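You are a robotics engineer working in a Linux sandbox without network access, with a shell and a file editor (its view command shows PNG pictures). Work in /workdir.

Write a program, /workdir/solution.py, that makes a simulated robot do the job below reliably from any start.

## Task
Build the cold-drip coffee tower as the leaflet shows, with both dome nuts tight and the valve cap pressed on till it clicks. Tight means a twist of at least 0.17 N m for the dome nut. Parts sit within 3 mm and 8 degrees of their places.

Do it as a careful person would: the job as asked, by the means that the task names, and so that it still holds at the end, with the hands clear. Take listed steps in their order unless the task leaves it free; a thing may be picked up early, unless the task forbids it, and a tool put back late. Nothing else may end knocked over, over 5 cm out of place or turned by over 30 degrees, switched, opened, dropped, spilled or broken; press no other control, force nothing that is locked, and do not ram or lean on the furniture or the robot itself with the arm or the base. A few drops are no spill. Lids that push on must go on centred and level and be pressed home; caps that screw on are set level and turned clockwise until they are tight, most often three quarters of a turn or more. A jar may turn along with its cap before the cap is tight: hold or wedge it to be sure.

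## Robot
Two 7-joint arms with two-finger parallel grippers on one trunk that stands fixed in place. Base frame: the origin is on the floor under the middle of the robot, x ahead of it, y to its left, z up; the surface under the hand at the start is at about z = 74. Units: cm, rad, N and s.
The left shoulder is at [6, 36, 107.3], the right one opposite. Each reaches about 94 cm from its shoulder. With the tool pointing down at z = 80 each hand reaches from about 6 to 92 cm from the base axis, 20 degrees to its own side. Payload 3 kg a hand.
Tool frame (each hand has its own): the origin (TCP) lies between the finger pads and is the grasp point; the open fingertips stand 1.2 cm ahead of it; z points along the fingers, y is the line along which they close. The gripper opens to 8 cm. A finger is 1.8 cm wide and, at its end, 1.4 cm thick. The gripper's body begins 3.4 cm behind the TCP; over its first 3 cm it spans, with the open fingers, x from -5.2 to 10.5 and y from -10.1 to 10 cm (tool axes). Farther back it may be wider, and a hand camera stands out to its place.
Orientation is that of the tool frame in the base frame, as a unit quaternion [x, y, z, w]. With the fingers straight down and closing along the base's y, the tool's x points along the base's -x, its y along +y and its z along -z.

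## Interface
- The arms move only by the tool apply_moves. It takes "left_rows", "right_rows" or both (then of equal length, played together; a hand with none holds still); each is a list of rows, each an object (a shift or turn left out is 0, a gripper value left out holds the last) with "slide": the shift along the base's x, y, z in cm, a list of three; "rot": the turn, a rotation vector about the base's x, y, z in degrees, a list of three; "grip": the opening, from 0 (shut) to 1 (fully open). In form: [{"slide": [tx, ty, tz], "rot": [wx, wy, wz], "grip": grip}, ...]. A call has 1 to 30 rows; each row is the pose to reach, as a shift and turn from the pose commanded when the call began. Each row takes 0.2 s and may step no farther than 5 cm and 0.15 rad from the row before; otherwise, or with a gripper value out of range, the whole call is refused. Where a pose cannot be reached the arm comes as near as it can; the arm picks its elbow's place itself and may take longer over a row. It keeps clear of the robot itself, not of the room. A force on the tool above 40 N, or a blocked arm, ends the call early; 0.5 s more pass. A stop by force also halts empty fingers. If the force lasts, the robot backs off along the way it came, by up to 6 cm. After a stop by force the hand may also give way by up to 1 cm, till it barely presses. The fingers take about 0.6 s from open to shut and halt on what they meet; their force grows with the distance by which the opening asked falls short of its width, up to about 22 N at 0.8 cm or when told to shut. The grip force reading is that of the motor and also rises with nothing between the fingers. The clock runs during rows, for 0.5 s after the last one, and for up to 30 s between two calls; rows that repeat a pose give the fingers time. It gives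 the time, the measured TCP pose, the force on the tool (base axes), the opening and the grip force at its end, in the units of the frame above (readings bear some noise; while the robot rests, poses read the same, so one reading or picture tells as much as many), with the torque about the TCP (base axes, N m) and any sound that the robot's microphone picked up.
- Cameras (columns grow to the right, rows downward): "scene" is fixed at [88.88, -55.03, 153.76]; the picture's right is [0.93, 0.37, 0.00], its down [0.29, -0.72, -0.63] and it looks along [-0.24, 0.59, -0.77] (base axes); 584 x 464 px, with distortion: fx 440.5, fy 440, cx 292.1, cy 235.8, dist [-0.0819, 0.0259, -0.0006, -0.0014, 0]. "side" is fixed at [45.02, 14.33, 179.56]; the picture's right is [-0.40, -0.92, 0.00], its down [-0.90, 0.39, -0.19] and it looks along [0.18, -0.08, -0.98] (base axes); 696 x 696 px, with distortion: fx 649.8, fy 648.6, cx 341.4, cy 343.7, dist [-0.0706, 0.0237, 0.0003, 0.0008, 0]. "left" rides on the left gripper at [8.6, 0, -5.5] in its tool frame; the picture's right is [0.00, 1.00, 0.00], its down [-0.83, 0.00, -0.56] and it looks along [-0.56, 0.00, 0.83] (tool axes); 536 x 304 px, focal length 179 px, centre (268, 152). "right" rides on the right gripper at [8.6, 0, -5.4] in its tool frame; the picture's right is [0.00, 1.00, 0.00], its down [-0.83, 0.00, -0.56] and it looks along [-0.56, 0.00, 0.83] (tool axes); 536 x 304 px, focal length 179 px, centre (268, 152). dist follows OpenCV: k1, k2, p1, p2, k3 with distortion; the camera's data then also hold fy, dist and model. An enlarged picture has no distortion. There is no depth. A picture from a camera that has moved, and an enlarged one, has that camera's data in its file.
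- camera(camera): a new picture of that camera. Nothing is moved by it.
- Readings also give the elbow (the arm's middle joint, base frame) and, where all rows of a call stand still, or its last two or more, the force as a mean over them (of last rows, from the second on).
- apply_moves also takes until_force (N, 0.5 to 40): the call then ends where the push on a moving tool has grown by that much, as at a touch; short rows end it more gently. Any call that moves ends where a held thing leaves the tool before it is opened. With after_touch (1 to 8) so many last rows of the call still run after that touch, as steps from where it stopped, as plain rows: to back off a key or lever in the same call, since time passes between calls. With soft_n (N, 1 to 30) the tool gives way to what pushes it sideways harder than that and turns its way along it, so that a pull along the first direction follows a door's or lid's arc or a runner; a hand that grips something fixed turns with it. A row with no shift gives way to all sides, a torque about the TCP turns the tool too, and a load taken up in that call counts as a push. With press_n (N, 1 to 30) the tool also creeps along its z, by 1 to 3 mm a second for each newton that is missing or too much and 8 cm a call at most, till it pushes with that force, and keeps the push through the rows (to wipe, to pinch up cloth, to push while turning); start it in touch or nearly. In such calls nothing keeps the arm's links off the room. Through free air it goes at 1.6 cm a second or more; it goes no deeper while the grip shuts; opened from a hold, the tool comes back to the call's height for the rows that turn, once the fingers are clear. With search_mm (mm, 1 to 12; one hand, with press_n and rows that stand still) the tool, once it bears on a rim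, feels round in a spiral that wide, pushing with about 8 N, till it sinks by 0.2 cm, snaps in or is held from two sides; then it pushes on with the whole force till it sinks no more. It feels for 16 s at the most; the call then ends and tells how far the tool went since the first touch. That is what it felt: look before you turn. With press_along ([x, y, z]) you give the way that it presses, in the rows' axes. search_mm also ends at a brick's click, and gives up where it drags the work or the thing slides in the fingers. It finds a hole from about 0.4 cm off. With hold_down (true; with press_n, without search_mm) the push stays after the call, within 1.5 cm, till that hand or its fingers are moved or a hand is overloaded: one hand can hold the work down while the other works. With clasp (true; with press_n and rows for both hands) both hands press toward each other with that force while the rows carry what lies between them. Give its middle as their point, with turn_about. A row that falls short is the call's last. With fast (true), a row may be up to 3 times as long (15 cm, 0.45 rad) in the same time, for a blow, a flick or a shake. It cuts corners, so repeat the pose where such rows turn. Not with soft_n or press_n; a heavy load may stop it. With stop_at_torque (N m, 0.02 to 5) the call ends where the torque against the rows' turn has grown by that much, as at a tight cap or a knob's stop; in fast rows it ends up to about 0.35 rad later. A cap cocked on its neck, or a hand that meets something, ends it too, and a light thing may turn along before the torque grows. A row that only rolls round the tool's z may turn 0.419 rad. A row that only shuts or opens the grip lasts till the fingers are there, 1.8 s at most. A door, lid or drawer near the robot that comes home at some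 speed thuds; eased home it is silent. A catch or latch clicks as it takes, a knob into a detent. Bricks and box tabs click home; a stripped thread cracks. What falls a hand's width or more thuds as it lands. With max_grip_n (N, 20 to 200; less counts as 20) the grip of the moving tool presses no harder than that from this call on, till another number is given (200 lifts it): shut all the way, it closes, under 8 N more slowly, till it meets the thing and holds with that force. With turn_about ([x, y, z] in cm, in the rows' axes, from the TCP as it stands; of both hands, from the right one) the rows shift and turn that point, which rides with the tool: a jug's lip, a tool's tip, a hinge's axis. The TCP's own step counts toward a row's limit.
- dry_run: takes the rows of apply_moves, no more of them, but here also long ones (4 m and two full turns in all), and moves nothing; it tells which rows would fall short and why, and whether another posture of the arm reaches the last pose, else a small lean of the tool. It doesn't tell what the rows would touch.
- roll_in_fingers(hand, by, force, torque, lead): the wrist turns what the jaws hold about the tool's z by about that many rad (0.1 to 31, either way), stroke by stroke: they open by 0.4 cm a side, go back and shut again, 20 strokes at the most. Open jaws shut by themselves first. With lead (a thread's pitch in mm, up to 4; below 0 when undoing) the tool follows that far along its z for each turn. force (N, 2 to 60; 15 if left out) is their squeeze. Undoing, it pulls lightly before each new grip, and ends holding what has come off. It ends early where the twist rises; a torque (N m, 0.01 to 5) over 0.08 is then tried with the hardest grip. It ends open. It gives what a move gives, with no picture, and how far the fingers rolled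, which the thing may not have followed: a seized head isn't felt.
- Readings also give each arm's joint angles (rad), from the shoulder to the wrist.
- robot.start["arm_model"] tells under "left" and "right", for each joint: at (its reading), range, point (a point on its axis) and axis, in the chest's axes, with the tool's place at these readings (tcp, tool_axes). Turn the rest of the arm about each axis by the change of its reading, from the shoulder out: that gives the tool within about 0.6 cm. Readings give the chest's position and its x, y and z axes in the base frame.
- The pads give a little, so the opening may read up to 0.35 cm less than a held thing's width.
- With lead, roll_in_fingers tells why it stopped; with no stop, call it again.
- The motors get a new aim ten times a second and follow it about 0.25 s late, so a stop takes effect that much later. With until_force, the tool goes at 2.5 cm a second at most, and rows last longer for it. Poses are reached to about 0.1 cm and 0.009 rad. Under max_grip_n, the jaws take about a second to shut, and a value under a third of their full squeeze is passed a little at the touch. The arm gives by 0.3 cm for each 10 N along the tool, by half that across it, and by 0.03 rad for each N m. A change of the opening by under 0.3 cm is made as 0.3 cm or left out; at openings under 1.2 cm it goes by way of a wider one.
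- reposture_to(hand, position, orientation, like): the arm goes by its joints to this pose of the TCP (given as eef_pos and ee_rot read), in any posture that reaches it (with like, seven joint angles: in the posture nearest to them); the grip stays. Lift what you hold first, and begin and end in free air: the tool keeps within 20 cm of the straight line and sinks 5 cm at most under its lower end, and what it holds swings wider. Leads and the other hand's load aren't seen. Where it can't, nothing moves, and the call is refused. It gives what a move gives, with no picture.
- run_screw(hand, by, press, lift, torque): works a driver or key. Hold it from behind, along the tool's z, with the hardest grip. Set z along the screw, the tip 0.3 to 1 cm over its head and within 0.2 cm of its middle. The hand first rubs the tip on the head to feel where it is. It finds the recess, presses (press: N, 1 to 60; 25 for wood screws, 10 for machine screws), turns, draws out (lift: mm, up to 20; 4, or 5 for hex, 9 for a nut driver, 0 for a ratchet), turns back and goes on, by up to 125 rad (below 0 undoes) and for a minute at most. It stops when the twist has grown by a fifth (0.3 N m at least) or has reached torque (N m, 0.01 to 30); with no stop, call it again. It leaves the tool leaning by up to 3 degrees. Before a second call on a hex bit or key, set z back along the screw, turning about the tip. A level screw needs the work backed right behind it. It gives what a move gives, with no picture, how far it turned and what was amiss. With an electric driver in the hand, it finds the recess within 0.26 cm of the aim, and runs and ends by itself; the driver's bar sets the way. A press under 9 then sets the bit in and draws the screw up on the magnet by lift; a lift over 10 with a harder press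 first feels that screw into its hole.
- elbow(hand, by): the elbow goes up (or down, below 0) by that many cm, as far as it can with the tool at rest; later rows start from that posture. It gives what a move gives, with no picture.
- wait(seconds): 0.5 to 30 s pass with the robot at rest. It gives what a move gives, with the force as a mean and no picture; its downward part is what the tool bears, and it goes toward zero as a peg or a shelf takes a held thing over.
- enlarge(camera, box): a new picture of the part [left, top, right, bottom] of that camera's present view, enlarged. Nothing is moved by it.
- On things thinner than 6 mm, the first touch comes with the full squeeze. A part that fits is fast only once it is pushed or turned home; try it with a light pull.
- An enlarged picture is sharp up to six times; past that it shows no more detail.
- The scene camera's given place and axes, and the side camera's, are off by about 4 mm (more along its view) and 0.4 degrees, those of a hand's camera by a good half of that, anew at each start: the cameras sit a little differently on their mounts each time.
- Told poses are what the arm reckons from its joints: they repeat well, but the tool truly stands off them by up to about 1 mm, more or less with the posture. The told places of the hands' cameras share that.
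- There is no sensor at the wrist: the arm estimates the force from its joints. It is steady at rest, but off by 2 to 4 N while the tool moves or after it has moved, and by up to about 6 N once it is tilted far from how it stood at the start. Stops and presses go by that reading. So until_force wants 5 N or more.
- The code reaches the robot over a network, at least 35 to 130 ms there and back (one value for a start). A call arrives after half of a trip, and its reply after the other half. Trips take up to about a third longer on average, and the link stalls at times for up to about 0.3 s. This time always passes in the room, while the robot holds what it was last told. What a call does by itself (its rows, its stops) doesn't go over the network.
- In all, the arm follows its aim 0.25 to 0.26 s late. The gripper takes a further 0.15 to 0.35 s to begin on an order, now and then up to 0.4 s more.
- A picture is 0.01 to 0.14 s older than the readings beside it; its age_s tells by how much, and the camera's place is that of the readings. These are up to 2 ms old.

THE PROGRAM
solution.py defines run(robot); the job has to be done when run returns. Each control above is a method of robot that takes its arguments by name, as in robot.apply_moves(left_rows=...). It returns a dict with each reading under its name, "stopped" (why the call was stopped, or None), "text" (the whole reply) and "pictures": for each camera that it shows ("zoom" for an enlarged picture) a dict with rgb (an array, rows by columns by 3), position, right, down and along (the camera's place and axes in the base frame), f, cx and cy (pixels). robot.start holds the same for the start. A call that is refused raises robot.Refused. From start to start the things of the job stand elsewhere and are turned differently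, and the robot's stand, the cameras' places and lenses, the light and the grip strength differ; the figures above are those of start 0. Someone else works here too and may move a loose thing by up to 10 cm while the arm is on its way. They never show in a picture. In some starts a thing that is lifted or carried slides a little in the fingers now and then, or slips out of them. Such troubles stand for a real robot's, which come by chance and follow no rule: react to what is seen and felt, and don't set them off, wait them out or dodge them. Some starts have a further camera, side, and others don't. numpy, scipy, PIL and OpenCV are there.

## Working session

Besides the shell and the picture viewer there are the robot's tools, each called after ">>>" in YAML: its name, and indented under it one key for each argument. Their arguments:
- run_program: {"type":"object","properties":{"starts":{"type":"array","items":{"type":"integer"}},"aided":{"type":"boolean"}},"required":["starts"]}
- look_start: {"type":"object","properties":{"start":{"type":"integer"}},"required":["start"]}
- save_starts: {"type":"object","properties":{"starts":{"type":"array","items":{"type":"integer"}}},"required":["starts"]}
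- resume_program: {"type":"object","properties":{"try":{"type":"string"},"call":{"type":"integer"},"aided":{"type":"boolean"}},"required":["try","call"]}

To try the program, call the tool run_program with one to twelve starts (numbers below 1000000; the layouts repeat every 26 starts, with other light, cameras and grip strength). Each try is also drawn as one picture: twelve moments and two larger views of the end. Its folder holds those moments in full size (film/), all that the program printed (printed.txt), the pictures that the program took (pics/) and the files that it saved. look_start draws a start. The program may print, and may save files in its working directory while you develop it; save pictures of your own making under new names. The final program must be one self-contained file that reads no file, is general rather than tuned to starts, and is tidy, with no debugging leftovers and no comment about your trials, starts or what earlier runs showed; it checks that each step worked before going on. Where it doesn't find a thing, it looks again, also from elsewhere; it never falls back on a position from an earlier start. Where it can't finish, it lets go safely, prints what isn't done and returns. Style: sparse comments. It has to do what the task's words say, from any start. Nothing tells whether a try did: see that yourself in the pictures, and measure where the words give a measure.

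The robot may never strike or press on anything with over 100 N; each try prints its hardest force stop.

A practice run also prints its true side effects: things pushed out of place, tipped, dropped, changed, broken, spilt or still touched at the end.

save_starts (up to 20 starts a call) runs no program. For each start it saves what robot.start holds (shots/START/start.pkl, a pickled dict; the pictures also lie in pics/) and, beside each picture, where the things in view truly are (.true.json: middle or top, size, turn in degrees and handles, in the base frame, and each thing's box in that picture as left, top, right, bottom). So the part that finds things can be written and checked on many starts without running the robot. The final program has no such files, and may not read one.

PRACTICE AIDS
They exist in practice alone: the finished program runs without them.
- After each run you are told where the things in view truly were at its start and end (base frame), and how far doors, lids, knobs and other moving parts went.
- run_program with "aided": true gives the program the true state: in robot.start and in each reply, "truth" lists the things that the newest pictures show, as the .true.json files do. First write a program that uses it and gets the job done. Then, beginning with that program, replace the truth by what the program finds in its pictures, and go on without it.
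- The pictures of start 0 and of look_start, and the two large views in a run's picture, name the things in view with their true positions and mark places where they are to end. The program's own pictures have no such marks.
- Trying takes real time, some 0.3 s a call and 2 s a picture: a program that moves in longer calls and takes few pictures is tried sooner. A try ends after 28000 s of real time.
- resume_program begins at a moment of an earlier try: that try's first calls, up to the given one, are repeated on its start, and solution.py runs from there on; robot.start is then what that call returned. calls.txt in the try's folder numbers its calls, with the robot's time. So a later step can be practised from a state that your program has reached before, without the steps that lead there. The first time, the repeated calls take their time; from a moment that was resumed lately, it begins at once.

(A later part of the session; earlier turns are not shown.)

```bash
cd /workdir && cat dev/p5_arm.py dev/p6_plan.py dev/p7_rig.py
```

```text
# ---------------------------------------------------------------- the arms

EASY_POSTURE = np.array([0.1, 0.4, 0.05, 1.9, 0.0, 0.85, -0.7])


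class Arm:
    """Joint model of one arm, for many postures at once."""

    def __init__(self, start, hand):
        model = start['arm_model'][hand]
        chest = pose(start['chest position'], np.array(start['chest axes']).T)
        self.at, (self.low, self.high) = np.array(model['at']), np.array(model['range']).T
        self.points, self.axes = carry(chest, model['point']), unit(np.array(model['axis']) @ chest[:3, :3].T)
        self.tool = chest @ pose(model['tcp'], np.array(model['tool_axes']).T)
        self.cross = np.array([np.cross(np.eye(3), axis) for axis in self.axes])
        side = 1 if hand == 'left' else -1
        self.home = pose((63, 45 * side, 105), spin(Z, -82 * side) @ spin(Y, -35) @ DOWN)
        self.home_joints = self.follow(self.home[None], EASY_POSTURE[None], 30)[0]

    def chain(self, q):
        """Tool poses, and the points and axes of the joints."""
        R, p, points, axes = np.tile(np.eye(3), (len(q), 1, 1)), np.zeros((len(q), 3)), [], []
        for point, axis, K, turn in zip(self.points, self.axes, self.cross, (q - self.at).T[..., None, None]):
            points.append(R @ point + p)
            axes.append(R @ axis)
            R = R @ (np.eye(3) + np.sin(turn) * K + (1 - np.cos(turn)) * (K @ K))
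            p = points[-1] - R @ point
        return pose(p, R) @ self.tool, np.stack(points, 1), np.stack(axes, 1)

    def follow(self, T, q, rounds):
        """Joints that bring the tool to the poses T, going on from q as the arm itself would."""
        for _ in range(rounds):
            tool, points, axes = self.chain(q)
            shift, turn = difference(tool, T)
            error = np.c_[shift / 30, turn]
            error *= np.minimum(1, 0.4 / (np.linalg.norm(error, axis=1, keepdims=True) + 1e-9))
            J = np.concatenate([np.cross(axes, tool[:, None, :3, 3] - points) / 30, axes], 2)
            dq = J @ np.linalg.solve(np.swapaxes(J, 1, 2) @ J + 0.002 * np.eye(6), error[..., None])
            q = np.clip(q + dq[..., 0], self.low, self.high)
        return q

    def ease(self, T, q):
        """How far the joints stay from their limits and from a stretched arm; below 0 where T is not reached."""
        shift, turn = difference(self.chain(q)[0], T)
        room = np.minimum(np.minimum(q - self.low, self.high - q).min(1) - 0.08, q[:, 3] - 0.68)
        return np.where(np.linalg.norm(np.c_[shift, 30 * turn], axis=1) < 0.3, room, -1.0)

    def balls(self, q):
        """Centres and radii of balls that cover the arm from above the elbow down to the flange."""
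        tool, points, axes = self.chain(q)
        shoulder, elbow, wrist = points[:, 1], points[:, 3], points[:, 4]
        flange = tool[:, :3, 3] - 20.7 * tool[:, :3, 2]
        centres = [(shoulder + elbow) / 2] + [elbow + k * (wrist - elbow) for k in np.linspace(0, 1, 7)]
        centres += [wrist + k * axes[:, 5] for k in (-4.5, 4.5)] + [(wrist + flange) / 2]
        centres += [flange + k * tool[:, :3, 2] for k in (-4, 0, 4)]
        return np.stack(centres, 1), np.array([8.5] * 3 + [8.0] * 3 + [7.5, 6.5, 6.5, 6.5, 6.0, 5.8, 5.5, 5.3])

    def all_balls(self, q, opening):
        (centres, radii), hand = self.balls(q[None]), hand_balls(opening)
        return np.vstack([np.c_[centres[0], radii], np.c_[carry(self.chain(q[None])[0][0], hand[:, :3]), hand[:, 3]]])

    def posture(self, T):
        """The joints that the arm comes to have at these poses."""
        easy = self.chain(EASY_POSTURE[None])[0][0]
        q, (shift, turn) = np.tile(EASY_POSTURE, (len(T), 1)), difference(easy, T)
        for share in np.linspace(0, 1, 8)[1:]:
            R = Rotation.from_rotvec(share * turn).as_matrix() @ easy[:3, :3]
            q = self.follow(pose(easy[:3, 3] + share * shift, R), q, 1 if share < 1 else 6)
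        return q

    def rate(self, T, scene, opening, rise, back, least=0.2, sight=True):
        """The cost of working at each pose, with room to come in along the fingers and to rise; and the joints."""
        balls, cost, joints = hand_balls(opening), np.full(len(T), np.inf), np.zeros((len(T), 7))
        wrist = backed(T, 20.7)[:, :3, 3]
        keep = np.flatnonzero((np.linalg.norm(wrist - self.points[1], axis=1) < 81) & (wrist[:, 2] > TABLE + 5))
        keep = keep[Scene([]).clearance(carry(T[keep], balls[:, :3]), balls[:, 3]) > least]
        gap, ease = np.full((2, len(T)), 9.0)
        for k, at in enumerate((T, backed(T, back / 2), backed(T, back), shifted(T, rise * Z))):
            if len(keep):
                gap[keep] = np.minimum(gap[keep], scene.clearance(carry(at[keep], balls[:, :3]), balls[:, 3]))
                keep = keep[gap[keep] > least]
            if len(keep) and k != 1:
                q = self.follow(at[keep], joints[keep], 4) if k else self.posture(at[keep])
                joints[keep] = joints[keep] if k else q
                ease[keep] = np.minimum(ease[keep], self.ease(at[keep], q))
                gap[keep] = np.minimum(gap[keep], scene.clearance(*self.balls(q)))
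                keep = keep[(gap[keep] > least) & (ease[keep] > 0)]
        lean, slope = angle(T[keep, :3, 2], -Z), 90 - angle(T[keep, :3, :3] @ CAMERA_AXIS, -Z)
        cost[keep] = ((lean / 25) ** 1.5 + 0.4 / gap[keep] + 4 * np.maximum(0.35 - ease[keep], 0)
                      + sight * (np.maximum(35 - slope, 0) / 12 + np.maximum(slope - 72, 0) / 15)
                      + 3 * scene.cluttered(carry(T[keep], balls[:, :3]), balls[:, 3]))
        return cost, joints

    def sweep(self, q, path, scene, balls):
        """For each pose of a path that begins at q: the ease of the joints and the gap to the scene."""
        joints = np.array(list(accumulate(path, lambda q, T: self.follow(T[None], q, 2), initial=q[None]))[1:])[:, 0]
        gap = np.minimum(scene.clearance(carry(path, balls[:, :3]), balls[:, 3]), scene.clearance(*self.balls(joints)))
        return self.ease(path, joints), gap

    def raised(self, T, z, nearer):
        """The pose brought up to a height and toward the shoulder, at least as far as the reach demands."""
        T = lifted(T, z)
        wrist = backed(T, 20.7)[:3, 3] - self.points[1]
        span = np.sqrt(max(67 ** 2 - wrist[2] ** 2, 0)) + 8.8 * max(-T[2, 2], 0)
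        return shifted(T, -max(np.hypot(*wrist[:2]) - span, nearer) * unit(wrist * (1, 1, 0)))

    def detours(self, q, start, goal):
        """Batches of ways to the goal: straight or over the top, then with sidesteps at both ends."""
        aim, low, dice = self.posture(goal[None])[0], min(start[2, 3], goal[2, 3]), np.random.default_rng(0)
        tops = list(product((low + 5, low + 11, low + 18, 112, 120, 128), (0, 10, 20)))
        unwound = self.chain(np.linspace(q, aim, 5)[1:-1])[0][:, :3, :3]

        def over(first, last, z, nearer, unwind):
            first, last = self.raised(first, z, nearer), self.raised(last, z, nearer)
            return [first, *pose(np.linspace(first, last, 5)[1:-1, :3, 3], unwound)[:3 * unwind], last]

        for unwind in (True, False) if abs(aim[6] - q[6]) > 2.2 else (False, True):
            ways = [over(start, goal, 0, 0, unwind)[1:-1]]
            for z, nearer in tops:
                top = over(start, goal, z, nearer, unwind)
                ways += [top, top[1:], top[:-1]]
                if nearer:
                    ways.append([self.raised(start, z, 0)] + top + [self.raised(goal, z, 0)])
            yield ways
        for batch in range(6):
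            ways = []
            for top in 4 * tops:
                first, last = (shifted(T, dice.normal(2 * Z, (5, 5, 2)) * dice.integers(3)) for T in (start, goal))
                ways.append([first] + over(first, last, *top, batch % 2) + [last])
            yield ways

    def route(self, q, start, goal, scene, balls):
        """Poses that lead to the goal clear of the scene."""
        ends = scene.clearance(carry(np.array([start, goal]), balls[:, :3]), balls[:, 3])
        ends = np.minimum(ends, scene.clearance(*self.balls(np.vstack([q, self.posture(goal[None])]))))
        best, widest = None, min(0.3, ends.min() - 0.1)
        for ways in self.detours(q, start, goal):
            paths = [densely(start, way + [goal], 2.0, 0.1) for way in ways]
            for k in np.argsort([len(path) + 3 * len(way) for path, way in zip(paths, ways)]):
                away = [np.linalg.norm(paths[k][:, :3, 3] - T[:3, 3], axis=1) for T in (start, goal)]
                slack = 2.5 - np.minimum(2.5, np.min(ends[:, None] + 0.2 * np.array(away), 0))
                if np.min(scene.clearance(carry(paths[k], balls[:, :3]), balls[:, 3]) + slack) > widest:
                    ease, gap = self.sweep(q, paths[k], scene, balls)
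                    if ease.min() > -0.07 and gap.min() > min(0.2, ends.min() - 0.1) and np.min(gap + slack) > widest:
                        best, widest = ways[k] + [goal], np.min(gap + slack)
                if widest > 2.2:
                    break
            if widest > 1.5:
                break
        if best is None:
            raise Trouble('no clear way')
        return best


def other(hand):
    return HANDS[1 - HANDS.index(hand)]


def hand_balls(opening):
    """Balls that cover the gripper with its camera, in the tool frame: x, y, z, radius."""
    w, balls = opening / 2, []
    for side in (1, -1):
        balls += [(x, side * (w + 0.72), z, 0.72) for x in (-0.2, 0.2) for z in (0.5, -0.4)]
        balls += [(x, side * (w + y), 1.2, 0.0) for x in (-0.85, 0.85) for y in (0.05, 1.3)]
        balls += [(0, side * (w + 1.1), -1.5, 0.95), (0, side * (w + 1.45), -2.6, 1.1)]
    balls += [(x, y, -4.5, 1.0) for x in (-1.4, 0, 1.4) for y in np.linspace(-9, 9, 13) if x or abs(y) < 3.1]
    balls += [(0, y, z, 2.9) for y in np.linspace(-7.6, 7.6, 5) for z in (-6.5, -9.5, -12.0)]
    balls += [(-3.8, y, z, 1.8) for y in (-0.5, 0.5) for z in (-5.5, -7.0)]
    balls += [(8.9, y, -6.6, 2.6) for y in (-0.9, 0.9)] + [(7.5, 0, -9.5, 2.6), (4.5, 0, -12, 2.8)]
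    return np.array(balls)


def hand_body(T, opening, whole):
    """The fingers, or the whole hand, as far as they hide things from a camera."""
    solids = [block(a, b, z0, z1, '', y=side * (opening / 2 + y)) for side in (1, -1)
              for a, b, z0, z1, y in ((0.95, 0.78, 28.9, 31.3, 0.72), (1.1, 1.3, 26.6, 28.9, 1.35))]
    if whole:
        solids += [block(2.7, 10.2, 16, 26.6, ''), block(8, 2.2, 20, 25.6, '', x=2.7), disc(4.8, 0, 16, '')]
    return Body('hand', backed(T, 30), tuple(solids))


class Scene:
    """What a hand has to keep clear of."""

    def __init__(self, bodies, balls=np.zeros((0, 4)), clutter=None):
        self.bodies, self.balls, self.clutter = bodies, balls, clutter

    def room(self, points):
        """How far points are, over the table, from the low things that are no part of the kit."""
        if self.clutter is None:
            return np.full(points.shape[:-1], 9.0)
        return sample(self.clutter, (points[..., 1::-1] - (WORKTOP[2], WORKTOP[0])) / CELL)

    def cluttered(self, centres, radii):
        gaps = np.hypot(self.room(centres), np.maximum(centres[..., 2] - TABLE - 2.2, 0)) - radii
        return np.maximum(0.5 - gaps.min(-1), 0)

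    def clearance(self, centres, radii):
        """The least gap for each of several sets of balls, counted up to 3 cm."""
        gaps = np.minimum(centres[..., 2] - radii - TABLE + 0.15, 3.0)
        radii = np.broadcast_to(radii, gaps.shape)
        for body in self.bodies:
            near = np.sum(np.square(centres - body.centre), -1) < np.square(body.radius + radii + 3)
            if near.any():
                gaps[near] = np.minimum(gaps[near], body.distance(centres[near]) - radii[near])
        for ball in np.array_split(self.balls, len(self.balls) // 6) if len(self.balls) else ():
            middle = ball[:, :3].mean(0)
            reach = np.max(np.linalg.norm(ball[:, :3] - middle, axis=1) + ball[:, 3]) + 4
            near = np.sum(np.square(centres - middle), -1) < np.square(reach + radii)
            apart = cdist(centres[near], ball[:, :3]) - ball[:, 3] - 0.8
            gaps[near] = np.minimum(gaps[near], apart.min(1) - radii[near])
        return gaps.min(-1)


# ---------------------------------------------------------------- planning

BACK_OFF, LIFT = 6.0, 4.5
# How the fingers may be pitched on a part: the usual ways, more of them, and all the rest.
PITCHES = ((0, 10, 20), range(30, 121, 15), (15, 25, 35, 40, 50, 55, 67, 82, 112, 127, 135, 142, 150, 165, 180))


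def backed(T, by):
    return T @ pose(-by * Z)


def retreat(part):
    """How far the open fingers go back to be clear of a part."""
    return BACK_OFF if part.height > 2 else 3.3


def densely(start, poses, step, turn=0.13, eased=False):
    """Poses in small steps along straight legs."""
    path = []
    for T in poses:
        shift, rotation = difference(start, T)
        count = int((1.5 if eased else 1) * max(np.linalg.norm(shift) / step, np.linalg.norm(rotation) / turn)) + 1
        share = np.arange(1, count + 1) / count
        path += list(between(start, T, share ** 2 * (3 - 2 * share) if eased else share))
        start = T


@cache
def holds_of(kind):
    """Tool poses in a part's frame, by way of holding it and by turn round it; and each way's cost and tier."""
    grip, body, ways = GRIPS[kind], Body(kind, np.eye(4)), []
    palm = np.array([ball for ball in hand_balls(grip.width) if ball[2] < -4])
    turns = np.arange(0, 360, 15 if kind in ROUND else 180 if kind == 'shelf' else 90)
    for tier, pitches in enumerate(PITCHES):
        for (rank, height), offset, pitch in product(enumerate(grip.heights), grip.offsets, {*pitches, *-np.array(pitches)}):
            for back in (0, 0.45, 0.8) if abs(pitch) >= 30 and body.height > 5 else (0,):
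                T = backed(pose((offset, 0, height), spin(Y, pitch) @ DOWN), back)
                if np.min(body.distance(carry(T, palm[:, :3])) - palm[:, 3]) > 0.3:
                    ways += [(pose(R=spin(Z, turns + first)) @ T, 0.4 * rank + back + abs(offset) / 3, tier)
                             for first in ((0, 5, 10) if tier == 2 and kind in ROUND else (0,))]
    return tuple(map(np.array, zip(*ways)))


class Site:
    """A part where it lies or is to go, with what each hold on it costs there."""

    def __init__(self, arms, part, scene, rise=LIFT, back=BACK_OFF):
        self.arms, self.part, self.scene, self.room = arms, part, scene, (rise, back)
        self.rated = {hand: np.full((2,) + holds_of(part.kind)[0].shape[:2], np.nan) for hand in HANDS}

    def rate(self, hand, ways, scene):
        holds, grip = holds_of(self.part.kind)[0][ways], GRIPS[self.part.kind]
        cost, q = self.arms[hand].rate((self.part.T @ holds).reshape(-1, 4, 4), scene, grip.width + grip.gap, *self.room)
        return np.reshape([cost, q[:, 6]], (2,) + holds.shape[:2])

    def ratings(self, hand, ways):
        """The costs, and the wrist's roll, for these ways of holding and all turns."""
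        idle, new = self.arms[other(hand)], ways[np.isnan(self.rated[hand][0, ways, 0])]
        for some in np.array_split(new, len(new) // 100 + 1) if len(new) else ():
            scene = Scene(self.scene.bodies, idle.all_balls(idle.home_joints, 8.0), self.scene.clutter)
            self.rated[hand][:, some] = self.rate(hand, some, scene)
        return self.rated[hand][:, ways]


def side_holds(arm, post, scene):
    """The best ways to take a post from the side: cost, the tool's pose on the post, and joints."""
    holds = np.array([pose(height * Z, spin(Z, turn) @ spin(Y, pitch) @ DOWN) for height, turn, pitch
                      in product((3.5, 5), range(0, 360, 90), (90, -90, 75, -75, 60, -60))])
    costs, q = arm.rate(post.T @ holds, scene, 3.2, 0.5, BACK_OFF, sight=False)
    costs = (costs - 5) / 3 + np.maximum(np.abs(q - arm.home_joints)[:, :6].max(1) - 1.2, 0)
    return [(costs[k], holds[k], q[k]) for k in np.argsort(costs)[:6] if np.isfinite(costs[k])]


class NutSite(Site):
    """A nut's seat, where one hand turns in strokes while the other steadies a post: if it can, the nut's own."""

    def __init__(self, posts, *site):
        super().__init__(*site)
        self.posts, self.steady = posts, {}

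    def rate(self, hand, ways, scene):
        helper, best = self.arms[other(hand)], np.full_like(self.rated[hand][:, ways], np.inf)
        for post, extra in zip(self.posts, (1, 5)):
            for effort, hold, q in side_holds(helper, post, self.scene) if best[0].min() > extra + 1 else ():
                cost, roll = super().rate(hand, ways, Scene(scene.bodies, helper.all_balls(q, 3.2)))
                linked = np.isfinite(cost) & np.isfinite(np.roll(cost, 1, 1)) & (np.abs(roll - np.roll(roll, 1, 1)) < 1)
                back, forth = (np.cumprod([np.roll(linked, way * n + min(way, 0), 1) for n in range(24)], 0).sum(0)
                               for way in (1, -1))
                cost += extra + effort + 14 / np.maximum(back + forth, 1) - np.minimum(back, forth).clip(0, 2) / 2
                cost[back + forth < 3] = np.inf
                for k in np.flatnonzero(cost.min(1) < best[0].min(1)):
                    best[:, k], self.steady[hand, ways[k]] = (cost[k], roll[k]), (post, hold)
        return np.array([best[0], np.nan_to_num(best[1], posinf=0)])


@dataclass
class Transfer:
    """A way to carry a part: the tool's pose on the part, and the part's pose at the end."""
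    cost: float
    hand: str
    number: int
    hold: np.ndarray
    end: np.ndarray


def transfers(source, goal, enough=(6, 9, 0)):
    """The ways to bring a part from one site to another, best first."""
    (holds, own, tiers), found = holds_of(source.part.kind), []
    for tier, good in enumerate(enough):
        for hand in HANDS:
            ways = np.flatnonzero(tiers == tier)
            ways = ways[np.isfinite(source.ratings(hand, ways)[0]).any(1)]
            (pick, roll), (place, last_roll) = source.ratings(hand, ways), goal.ratings(hand, ways)
            roll = np.abs(roll[:, :, None] - last_roll[:, None])
            cost = own[ways, None, None] + pick[:, :, None] + place[:, None] + roll / 6 + (roll > 2.7)
            for k in np.argsort(cost.min((1, 2)))[:4]:
                i, j = np.unravel_index(cost[k].argmin(), cost[k].shape)
                first, last = holds[ways[k], [i, j]]
                found.append(Transfer(cost[k, i, j], hand, ways[k], first, goal.part.T @ last @ inverse(first)))
        found = sorted((way for way in found if np.isfinite(way.cost)), key=lambda way: way.cost)
        if price(found) < good:
            break
    return found


def price(ways):
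    return ways[0].cost if ways else np.inf


def vantages(arm, point, distance, scene, count):
    """Tool poses from which the camera looks at a point from different sides."""
    R = np.array([spin(Z, yaw) @ spin(Y, pitch) @ DOWN for pitch in (0, 15, -15, -30) for yaw in range(0, 360, 15)])
    T = pose(point - R @ (CAMERA_AT + distance * CAMERA_AXIS), R)
    cost, q = arm.rate(T, scene, 8.0, 0.0, 0.0, least=2.0)
    rolls = q[cost < 4, 6]
    if not len(rolls):
        return []
    return [T[np.argmin(cost + 3 * np.abs(q[:, 6] - roll))] for roll in np.linspace(*np.quantile(rolls, (0.1, 0.9)), count)]


# ---------------------------------------------------------------- the robot

class Rig:
    """The robot's readings, moves and pictures."""

    def __init__(self, robot):
        self.robot, self.now, self.sounds = robot, dict(robot.start), ''
        self.arms = {hand: Arm(robot.start, hand) for hand in HANDS}
        self.mounts = {hand: np.eye(4) for hand in HANDS}
        self.lenses = {hand: View(self.call('camera', camera=hand)['pictures'][hand]) for hand in HANDS}
        self.cameras = {hand: inverse(self.tool(hand)) @ self.lenses[hand].told for hand in HANDS}

    def call(self, name, **arguments):
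        try:
            reply = getattr(self.robot, name)(**arguments)
        except self.robot.Refused as refusal:
            raise Trouble(f'{name} was refused: {refusal}')
        self.now.update(reply)
        self.sounds += str(reply.get('heard', ''))
        return reply

    def tool(self, hand):
        return pose(self.now[hand + '_eef_pos'], Rotation.from_quat(self.now[hand + '_ee_rot']).as_matrix())

    def joints(self, hand):
        return np.array(self.now[hand + '_joint angles'])

    def width(self, hand):
        return self.now[hand + '_gripper_width']

    def gripping(self, hand):
        return self.now[hand + '_finger_force'] > 5

    def play(self, paths, opening=None, **options):
        """Leads each hand along its poses. Tells whether a touch or twist that was asked for ended it."""
        grip = {} if opening is None else {'grip': min(opening / 8, 1.0)}
        for first in range(0, max(map(len, paths.values())), 30):
            rows = {hand + '_rows': [
                {'slide': shift.tolist(), 'rot': np.degrees(turn).tolist(), **grip}
                for shift, turn in zip(*difference(self.tool(hand), path[first:first + 30]))]
                for hand, path in paths.items()}
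            stopped = self.call('apply_moves', **rows, **options)['stopped']
            if stopped and options and 'asked' in stopped:
                return True
            if stopped:
                raise Lost(stopped)
        return False

    def move(self, hand, T, opening=None, step=4.5):
        self.play({hand: densely(self.tool(hand), [T], step, eased=True)}, opening)
        if np.linalg.norm(difference(self.tool(hand), T)[0]) > 1.5:
            raise Trouble(f'the {hand} hand fell short')

    def move_both(self, goals):
        count = max(len(densely(self.tool(hand), [T], 4.5, eased=True)) for hand, T in goals.items())
        share = np.arange(1, count + 1) / count
        self.play({hand: between(self.tool(hand), T, share ** 2 * (3 - 2 * share)) for hand, T in goals.items()})

    def settle(self, hand, T):
        for _ in range(3):
            shift, turn = difference(self.tool(hand), T)
            if np.linalg.norm(shift) > 0.05 or np.linalg.norm(turn) > 0.005:
                self.move(hand, T, step=1.5)

    def feel(self, hand, T, force, step=0.3):
        """Goes slowly toward the pose. Tells whether something was met on the way."""
        return self.play({hand: densely(self.tool(hand), [T], step)}, until_force=force)

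    def feel_round(self, hand):
        """Searches, pressing down, for the hole beside which the held part has landed."""
        self.call('apply_moves', **{hand + '_rows': [{}, {}]}, press_n=8, press_along=[0, 0, -1], search_mm=4)

    def jaws(self, hand, opening):
        self.call('apply_moves', **{hand + '_rows': [{'grip': min(opening / 8, 1.0)}]})
        return self.width(hand)

    def reposture(self, hand):
        arm = self.arms[hand]
        self.call('reposture_to', hand=hand, position=arm.home[:3, 3].tolist(), like=arm.home_joints.tolist(),
                  orientation=Rotation.from_matrix(arm.home[:3, :3]).as_quat().tolist())

    def enlarge(self, hand, box):
        return self.call('enlarge', camera=hand, box=[float(edge) for edge in box])['pictures']['zoom']

    def view(self, hand, picture):
        return View(picture, self.mounts[hand], [hand_body(self.tool(h), self.width(h), h != hand) for h in HANDS])

    def lens(self, hand):
        self.lenses[hand].T = self.tool(hand) @ self.cameras[hand]
        return self.lenses[hand]

    def sees(self, hand, points):
        return self.lens(hand).shows(self.lens(hand).project(points)).mean() > 0.6

    def look(self, hand, points):
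        """An enlarged view that takes in the points, as far as the camera does."""
        lens = self.lens(hand)
        uv, margin = lens.project(points), 1.2 * min(lens.scale(points.mean(0)), 20)
        box = np.r_[np.clip(uv.min(0) - margin, 0, lens.size - 40), np.clip(uv.max(0) + margin, 40, lens.size)]
        return self.view(hand, self.enlarge(hand, box))

    def watch(self, hand, points):
        """Views of the points from the working hand and, less sure of its own place, from the other one."""
        views = [self.look(hand, points)]
        if self.sees(other(hand), points):
            views.append(self.look(other(hand), points))
            views[1].slack = motions_at(views[1].eye, shifts=[0.15 * X, 0.15 * Y, 0.03 * Z])
        return views

    def panorama(self, hand):
        wide = self.call('camera', camera=hand)['pictures'][hand]
        tiles = [self.enlarge(hand, (u, v, u + 178, v + 101)) for u in (90, 268) for v in (0, 101)]
        return self.view(hand, mosaic(wide, tiles))
```

```bash
cd /workdir && cat dev/p8_world.py dev/hooks.py
```

```text
# ---------------------------------------------------------------- keeping track of things

SURVEY = (((46, 40), (46, -8)), ((46, 8), (46, -42)), ((66, 4), (66, -40)), ((66, 40), (66, -4)))
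KIT = ('base', 'full rack', 'leaflet', 'shelf', 'shelf', 'rest', 'holder', 'tank', 'glass', 'flask', 'lid', 'funnel',
       'sieve', 'filter', 'cap', 'nut', 'nut')


class World:
    """What is known of the table, and the moves that keep clear of it."""

    def __init__(self, robot):
        self.rig = Rig(robot)
        self.tower, self.loose, self.fixtures, self.missing = [], [], [], list(KIT)
        self.clutter, self.calibrated, self.held, self.origin = None, False, {}, None

    def bodies(self, *but):
        return [body for body in self.tower + self.loose + self.fixtures if body not in but]

    def round_about(self, *but):
        """All that may hide a thing."""
        return self.bodies(*but) + self.in_hands()

    def scene(self, hand, *but):
        idle = other(hand)
        balls = self.rig.arms[idle].all_balls(self.rig.joints(idle), self.rig.width(idle))
        return Scene(self.bodies(*but), balls, self.clutter)

    def travel(self, hand, goal, opening=None):
        rig, balls = self.rig, hand_balls(max(opening or 0, self.rig.width(hand)))
        if hand in self.held:
            part, hold = self.held[hand]
            balls = np.vstack([balls, np.insert(part.at(inverse(hold)).skin(), 3, 0, 1)])
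        for T in rig.arms[hand].route(rig.joints(hand), rig.tool(hand), goal, self.scene(hand), balls):
            rig.move(hand, T, opening)

    def parked(self, hand):
        return np.linalg.norm(difference(self.rig.tool(hand), self.rig.arms[hand].home)[0]) < 0.5

    def park(self, hand):
        rig, arm = self.rig, self.rig.arms[hand]
        if not self.parked(hand) or rig.width(hand) < 7.5:
            self.travel(hand, arm.home, 8.0)
        if np.abs(rig.joints(hand) - arm.home_joints).max() > 0.15:
            rig.reposture(hand)

    def photograph(self, shift):
        """Views of the whole table, by hand."""
        rig, views = self.rig, {hand: [] for hand in HANDS}
        z = max([112] + [body.T[2, 3] + body.height + 6 for body in self.tower])
        rig.move_both({hand: lifted(rig.tool(hand), z) for hand in HANDS})
        for spots in SURVEY:
            rig.move_both({hand: pose(np.r_[spot + shift, z], DOWN) for hand, spot in zip(HANDS, spots)})
            for hand in HANDS:
                views[hand].append(rig.panorama(hand))
        rig.move_both({hand: lifted(rig.arms[hand].home, z) for hand in HANDS})
        for hand in HANDS:
            self.park(hand)
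        return views

    def calibrate(self, hand, base, wide):
        rig, close = self.rig, []
        near, far = (vantages(rig.arms[hand], base.centre, distance, self.scene(hand), 3) for distance in (27, 41))
        for T in near + far[::-1]:
            self.travel(hand, T)
            close.append(rig.look(hand, base.skin()))
        self.park(hand)
        close.append(rig.look(hand, base.skin()))
        mount, quality = calibrate(base.at(base.T), close + wide, self.bodies(base))
        if len(close) < 4 or quality < 0.45:
            raise Trouble(f'the {hand} camera could not be calibrated')
        rig.mounts[hand] = mount
        for view in wide:
            view.T = view.told @ mount

    def find(self, views):
        for kind in list(self.missing):
            found = search(kind, views, self.bodies())
            if found and found[0][0] > 0.5:
                body = found[0][1]
                self.missing.remove(kind)
                if kind == 'full rack':
                    self.fixtures.append(Body('rack', body.T))
                    self.loose += [Body(name, body.T @ pose((x, 0, z))) for name, x, z in RACKED]
                else:
                    (self.tower if kind == 'base' else self.loose if kind in GRIPS else self.fixtures).append(body)

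    def recheck(self, views):
        """Fits the loose things anew, and counts those as missing that are no longer there."""
        for body in self.loose + [body for body in self.fixtures if body.kind == 'holder']:
            if refit(body, views, self.bodies(body)) < 0.5:
                (self.loose if body in self.loose else self.fixtures).remove(body)
                self.missing.append(body.kind)

    def survey(self, shift=np.zeros(2)):
        by_hand = self.photograph(shift)
        views = by_hand['left'] + by_hand['right']
        if not self.calibrated:
            self.tower, self.loose, self.fixtures, self.missing = [], [], [], list(KIT)
            self.find(views)
            if not self.tower:
                raise Trouble('the base is not to be seen')
            for hand in HANDS:
                self.calibrate(hand, self.tower[0], by_hand[hand])
            self.tower, self.loose, self.fixtures, self.missing = [], [], [], list(KIT)
            self.calibrated = True
        self.recheck(views)
        self.find(views)
        self.clutter = clutter_map(views, self.bodies())

    def track_base(self, hand):
        """Follows the base with all that stands on it, if the camera has it in view."""
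        base = self.tower[0]
        if self.rig.sees(hand, base.skin()):
            seen, view = base.at(base.T), self.rig.look(hand, base.skin())
            motions = motions_at(base.centre, [0.7 * Z], [0.2 * X, 0.2 * Y])
            if fit(seen, [view], self.round_about(base), motions, 0.5) > 0.3:
                self.move_tower(seen.T)

    def move_tower(self, T):
        move = T @ inverse(self.tower[0].T)
        for body in self.tower:
            body.T = move @ body.T

    def in_hands(self):
        return [part.at(self.rig.tool(hand) @ inverse(hold)) for hand, (part, hold) in self.held.items()]

    def track(self, members, views):
        """Fits members of the tower, which may lean and turn a little in their seats."""
        for body in members:
            turns = [] if body.kind == 'base' else [0.8 * X, 0.8 * Y]
            turns += [] if body.kind in ROUND else [(1.5 if body.kind == 'upper post' else 0.7) * Z]
            seen = body.at(body.T)
            motions = motions_at(body.T[:3, 3], turns, [0.1 * X, 0.1 * Y])
            if best_fit(seen, leanings(body), views, self.round_about(body), motions, 0.3) > 0.25:
                body.T = seen.T

    def track_held(self, hand, views):
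        """Fits the part in the fingers. It stays square between the pads, but may slide and swing there."""
        (part, hold), tool = self.held[hand], self.rig.tool(hand)
        across, closing, along = tool[:3, :3].T
        down, large = closing * closing[2] - Z, part.radius > 2
        motions = motions_at(tool[:3, 3], [(2 if large else 0.7) * closing], [0.3 * down, 0.06 * across, 0.06 * along])
        likely = product((0, 0.6, 1.2), (0,), (0, 8, -8) if large else (0,))
        unlikely = product((-0.6, 0, 0.6, 1.2, 1.9), (0, 0.6, -0.6), (0, 8, -8, 17, -17, 28, -28, 42, -42))
        for slips in (likely, unlikely):
            part.T = tool @ inverse(hold)
            guesses = [shifted(turned(part.T, spin(closing, swing), tool[:3, 3]), sunk * down + side * np.cross(closing, down))
                       for sunk, side, swing in slips if sunk or side or swing]
            share = best_fit(part, guesses, views, self.bodies(), motions, 0.35)
            if share > part.fair_share - 0.08:
                break
        if share < 0.2:
            raise Trouble(f'the {part.kind} is not seen in the fingers')
        self.held[hand] = part, inverse(part.T) @ tool


def leanings(body):
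    """The poses into which a part may tip in its seat: only the needle has much play."""
    upright = pose(body.T[:3, 3] + 1.5 * (body.T[:3, 2] - Z))
    return [turned(upright, spin(spin(Z, way) @ X, lean), carry(upright, 1.5 * Z))
            for lean, ways in ((0, 1), (3.3, 6), (6.5, 10)) for way in np.arange(ways) * 360 / ways
            if body.kind == 'needle']


# ======================= development hooks
import pickle as _pk, time as _tm, sys as _sys, traceback as _tb
np.set_printoptions(precision=2, suppress=True, linewidth=200)
_L = dict(calls=0, rig=None, fits=[], truth={}, t0=_tm.time(), quiet=0, states=[])
_NAMES={'tower base':'base','coffee flask':'flask','flask funnel':'funnel','tower shelf':'shelf','brew glass':'glass','filter disc':'filter','drip sieve':'sieve','dome nut':'nut','water tank':'tank','valve needle':'needle','tank lid':'lid','valve cap':'cap'}
def _log(*a):
    r = _L['rig']; print('[%d %.0fs]' % (_L['calls'], r.now.get('clock', 0) if r else 0), *a)
def _wrap(owner, name):
    def deco(f):
        old = globals()[name] if owner is None else getattr(owner, name)
        new = lambda *a, **k: f(old, *a, **k)
        globals().__setitem__(name, new) if owner is None else setattr(owner, name, new)
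    return deco
def _err(body, view=None):
    T = [t for t in (getattr(view, 'truth', None) or []) if _NAMES.get(t['name'], t['name']) == body.kind]
    if not T: return ''
    t = min(T, key=lambda t: np.linalg.norm(body.centre - t['centre']))
    if np.linalg.norm(body.centre - t['centre']) > 6: return ''
    return 'ERR %s tilt %.1f/%d' % (body.centre - t['centre'], angle(body.T[:3, 2], Z), t['tilt']) + ('' if body.kind in ROUND else ' yaw %.1f' % ((yaw_of(body.T) - t['yaw'] + 45) % 90 - 45))
@_wrap(Rig, 'call')
def _(old, self, name, **k):
    _L['rig'] = self; _L['calls'] += 1
    r = old(self, name, **k)
    if 'pictures' in r and r['pictures']:
        for p in r['pictures'].values(): p['no'] = _L['calls']; p['truth'] = r.get('truth')
    extra = [l[:160] for l in r.get('text', '').split('\n') if not l.startswith(('left_', 'right_', 'chest', 'clock', 'left joints', 'right joints', 'stops so far'))]
    if name in ('apply_moves', 'reposture_to') and extra and not (len(extra) == 1 and 'asked' in extra[0]): _log('  ', name, extra)
    return r
@_wrap(Rig, 'view')
def _(old, self, hand, picture):
    v = old(self, hand, picture); v.no, v.truth, v.mount, v.hand = picture.get('no'), picture.get('truth'), self.mounts[hand], hand
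    return v
@_wrap(None, 'hand_body')
def _(old, *a):
    b = old(*a); b.args = a; return b
@_wrap(None, 'fit')
def _(old, body, views, others, motions, reach=.25):
    bodies = [body]; before = [body.T.copy()]; s = old(body, views, others, motions, reach)
    if 0 < len(views) <= 2 and not _L['quiet'] and all(v.no for v in views):
        v = views[0]; _L['last'] = s
        _L['fits'].append(dict(no=v.no, views=[(v.no, v.mount, [b.args for b in v.screens], v.hand) for v in views], kind=bodies[0].kind, before=before[0], after=bodies[0].T.copy(), share=s, others=[(b.kind, b.T) for b in others], motions=motions, reach=reach, by=_sys._getframe(2).f_code.co_name, truth=v.truth))
        by = _L['fits'][-1]['by']
        if by == 'track_base': _said(by, body, before[0], views, s)
    return s
def _said(by, b, T, views, s):
    _log('    %s %s v%d share %.2f moved %s turn %s' % (by, b.kind, len(views), s, b.centre - b.at(T).centre, np.degrees(difference(T, b.T)[1])), _err(b, views[0]))
@_wrap(None, 'best_fit')
def _(old, body, guesses, views, others, motions, reach):
    T, n = body.T.copy(), len(_L['fits']); s = old(body, guesses, views, others, motions, reach); by = _sys._getframe(2).f_code.co_name
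    F = _L['fits'][n:]; _L['shares'] = [int(100 * f['share']) for f in F]
    _L['fits'][n:] = [dict(f, by=by) for f in F if np.allclose(f['after'], body.T)][:1]
    if by != 'track_held': _said(by, body, T, views, s)
    else: _L.setdefault('held', []).append((_L['shares'][:1], int(100 * s), len(guesses)))
    return s
@_wrap(None, 'refit')
def _(old, body, views, others, rough=1.):
    c = body.centre; m = old(body, views, others, rough)
    if len(views) <= 2: _log('    refit %s v%d merit %.2f share %.2f moved %s' % (body.kind, len(views), m, _L.get('last', 0), body.centre - c), _err(body, views[0]))
    elif _sys._getframe(2).f_code.co_name == 'recheck': _log('    recheck %s merit %.2f moved %s' % (body.kind, m, body.centre - c))
    return m
@_wrap(None, 'search')
def _(old, kind, *a, **k):
    _L['quiet'] += 1; F = old(kind, *a, **k); _L['quiet'] -= 1
    _log('    search', kind, [(round(float(m), 2), b.centre.round(1).tolist(), int(angle(b.T[:3, 2], Z))) for m, b in F[:2]]); return F
@_wrap(None, 'calibrate')
def _(old, base, views, others):
    m, q = old(base, views, others); _log('calibrated n', len(views), 'q %.2f' % q, m[:3, 3], np.degrees(rotvec(m[:3, :3])), base.centre); return m, q
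@_wrap(World, 'track_held')
def _(old, self, hand, views):
    part, h0 = self.held[hand]; _L['held'] = []
    try: old(self, hand, views)
    finally:
        h = self.held[hand][1]; R = self.rig.tool(hand)[:3, :3]; a, b = inverse(h0), inverse(h); p = inverse(h0) @ pose(h0[:3, 3])
        _log('    held %s shares %s slid(tool) %s swung %s w %.2f' % (part.kind, _L['held'], carry(b, h0[:3, 3]), np.degrees(difference(a, b)[1]), self.rig.width(hand)), 'v%d' % len(views), _err(part, views[0]))
@_wrap(Rig, 'feel')
def _(old, self, hand, T, force, step=.3):
    s = old(self, hand, T, force, step); _log('    feel %g met %s left %s F %s' % (force, s, self.tool(hand)[:3, 3] - T[:3, 3], self.now[hand + '_wrist_force'])); return s
@_wrap(Builder, 'seat_of')
def _(old, self, step, end):
    T = old(self, step, end)
    if _INJECT and _sys._getframe(2).f_code.co_name == 'aim':
        _L[step] = _L.get(step, 0) + 1
        if _L[step] == 2: T = shifted(T, spin(Z, 77 * step) @ X * _INJECT)
    return T
@_wrap(Rig, 'feel_round')
def _(old, self, hand):
    T = self.tool(hand); old(self, hand); _log('    round moved', difference(T, self.tool(hand))[0], 'F', self.now[hand + '_wrist_force'])
@_wrap(Builder, 'pick')
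def _(old, self, part, way):
    _log('  pick', part.kind, part.centre, 'tilt %d' % angle(part.T[:3, 2], Z), way.hand, 'cost %.1f lean %d/%d hold %s' % (way.cost, angle((part.T @ way.hold)[:3, 2], -Z), angle((way.end @ way.hold)[:3, 2], -Z), way.hold[:3, 3]), 'to', way.end[:3, 3]); return old(self, part, way)
@_wrap(Builder, 'awkward')
def _(old, self):
    r = old(self); _log('awkward', [(p.kind, round(float(c), 1)) for p, g, c in r]); return r
def _dump(self):
    body = lambda b: (b.kind, b.T)
    _L['states'].append(dict(call=_L['calls'], tower=list(map(body, self.tower)), loose=list(map(body, self.loose)), fixtures=list(map(body, self.fixtures)), missing=list(self.missing), mounts=dict(self.rig.mounts), clutter=self.clutter, start={k: _L['start'][k] for k in ('arm_model', 'chest position', 'chest axes')}))
@_wrap(Builder, 'do_step')
def _(old, self, step):
    _log('STEP', step, STEPS[step][0], 'real %.0f' % (_tm.time() - _L['t0'])); _dump(self)
    if step >= _STOP_AT: raise SystemError('stop')
    return old(self, step)
@_wrap(Builder, 'free_turn')
def _(old, *a):
    r = old(*a); _log('    free turn', a[-1], r); return r
@_wrap(Rig, 'play')
def _(old, self, paths, opening=None, **o):
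    T0 = self.tool(next(iter(paths))); r = old(self, paths, opening, **o)
    if _sys._getframe(2).f_code.co_name == 'sweep' and opening is None:
        h = next(iter(paths)); n = self.now
        _log('    stroke', r, '%d of %d' % (np.degrees(np.linalg.norm(difference(T0, self.tool(h))[1])), np.degrees(np.linalg.norm(difference(T0, paths[h][-1])[1]))), 'z %.2f w %.2f' % (n[h + '_eef_pos'][2], self.width(h)), 'F', n[h + '_wrist_force'], 'Tz', n[h + '_torque'][2], 'helper F', n[other(h) + '_wrist_force'], 'Tz', n[other(h) + '_torque'][2])
    return r
@_wrap(Trouble, '__init__')
def _(old, self, *a):
    old(self, *a); _log('TROUBLE', a, '>'.join(f.name for f in _tb.extract_stack()[-14:] if f.name not in ('_', '<lambda>')))
@_wrap(Builder, 'let_go')
def _(old, self):
    _L['troubles'] = _L.get('troubles', 0) + 1
    if _L['troubles'] > _MAX_TROUBLES: raise SystemError('too many troubles')
    return old(self)
@_wrap(Builder, '__init__')
def _(old, self, robot):
    if _STATE:
        import base64, zlib
        S = _pk.loads(zlib.decompress(base64.b64decode(_STATE))); _L['calls'] = S['call']
        for k, v in S['start'].items(): robot.start.setdefault(k, v)
        robot.start.update(robot.wait(seconds=.5)); _L['calls'] += 1
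    _L['start'] = robot.start; old(self, robot); _L['b'] = self
    if _STATE:
        self.tower, self.loose, self.fixtures = ([Body(k, np.array(T)) for k, T in S[n]] for n in ('tower', 'loose', 'fixtures'))
        self.missing, self.rig.mounts, self.calibrated = S['missing'], {h: np.array(m) for h, m in S['mounts'].items()}, True
        self.clutter = np.frombuffer(S['clutter'][0], np.uint8).reshape(S['clutter'][1]).astype(np.float32) / 20
        real = self.survey; self.survey = lambda *a, **k: setattr(self, 'survey', real)
@_wrap(None, 'run')
def _(old, robot):
    try: old(robot)
    except BaseException: print(_tb.format_exc()[-1500:])
    finally:
        _pk.dump(dict(fits=_L['fits'], states=_L['states']), open('log.pkl', 'wb'))
        print(' ' * 3000)
        _log('END tower', len(_L['b'].tower) - 1, 'real %.0f' % (_tm.time() - _L['t0']))
```

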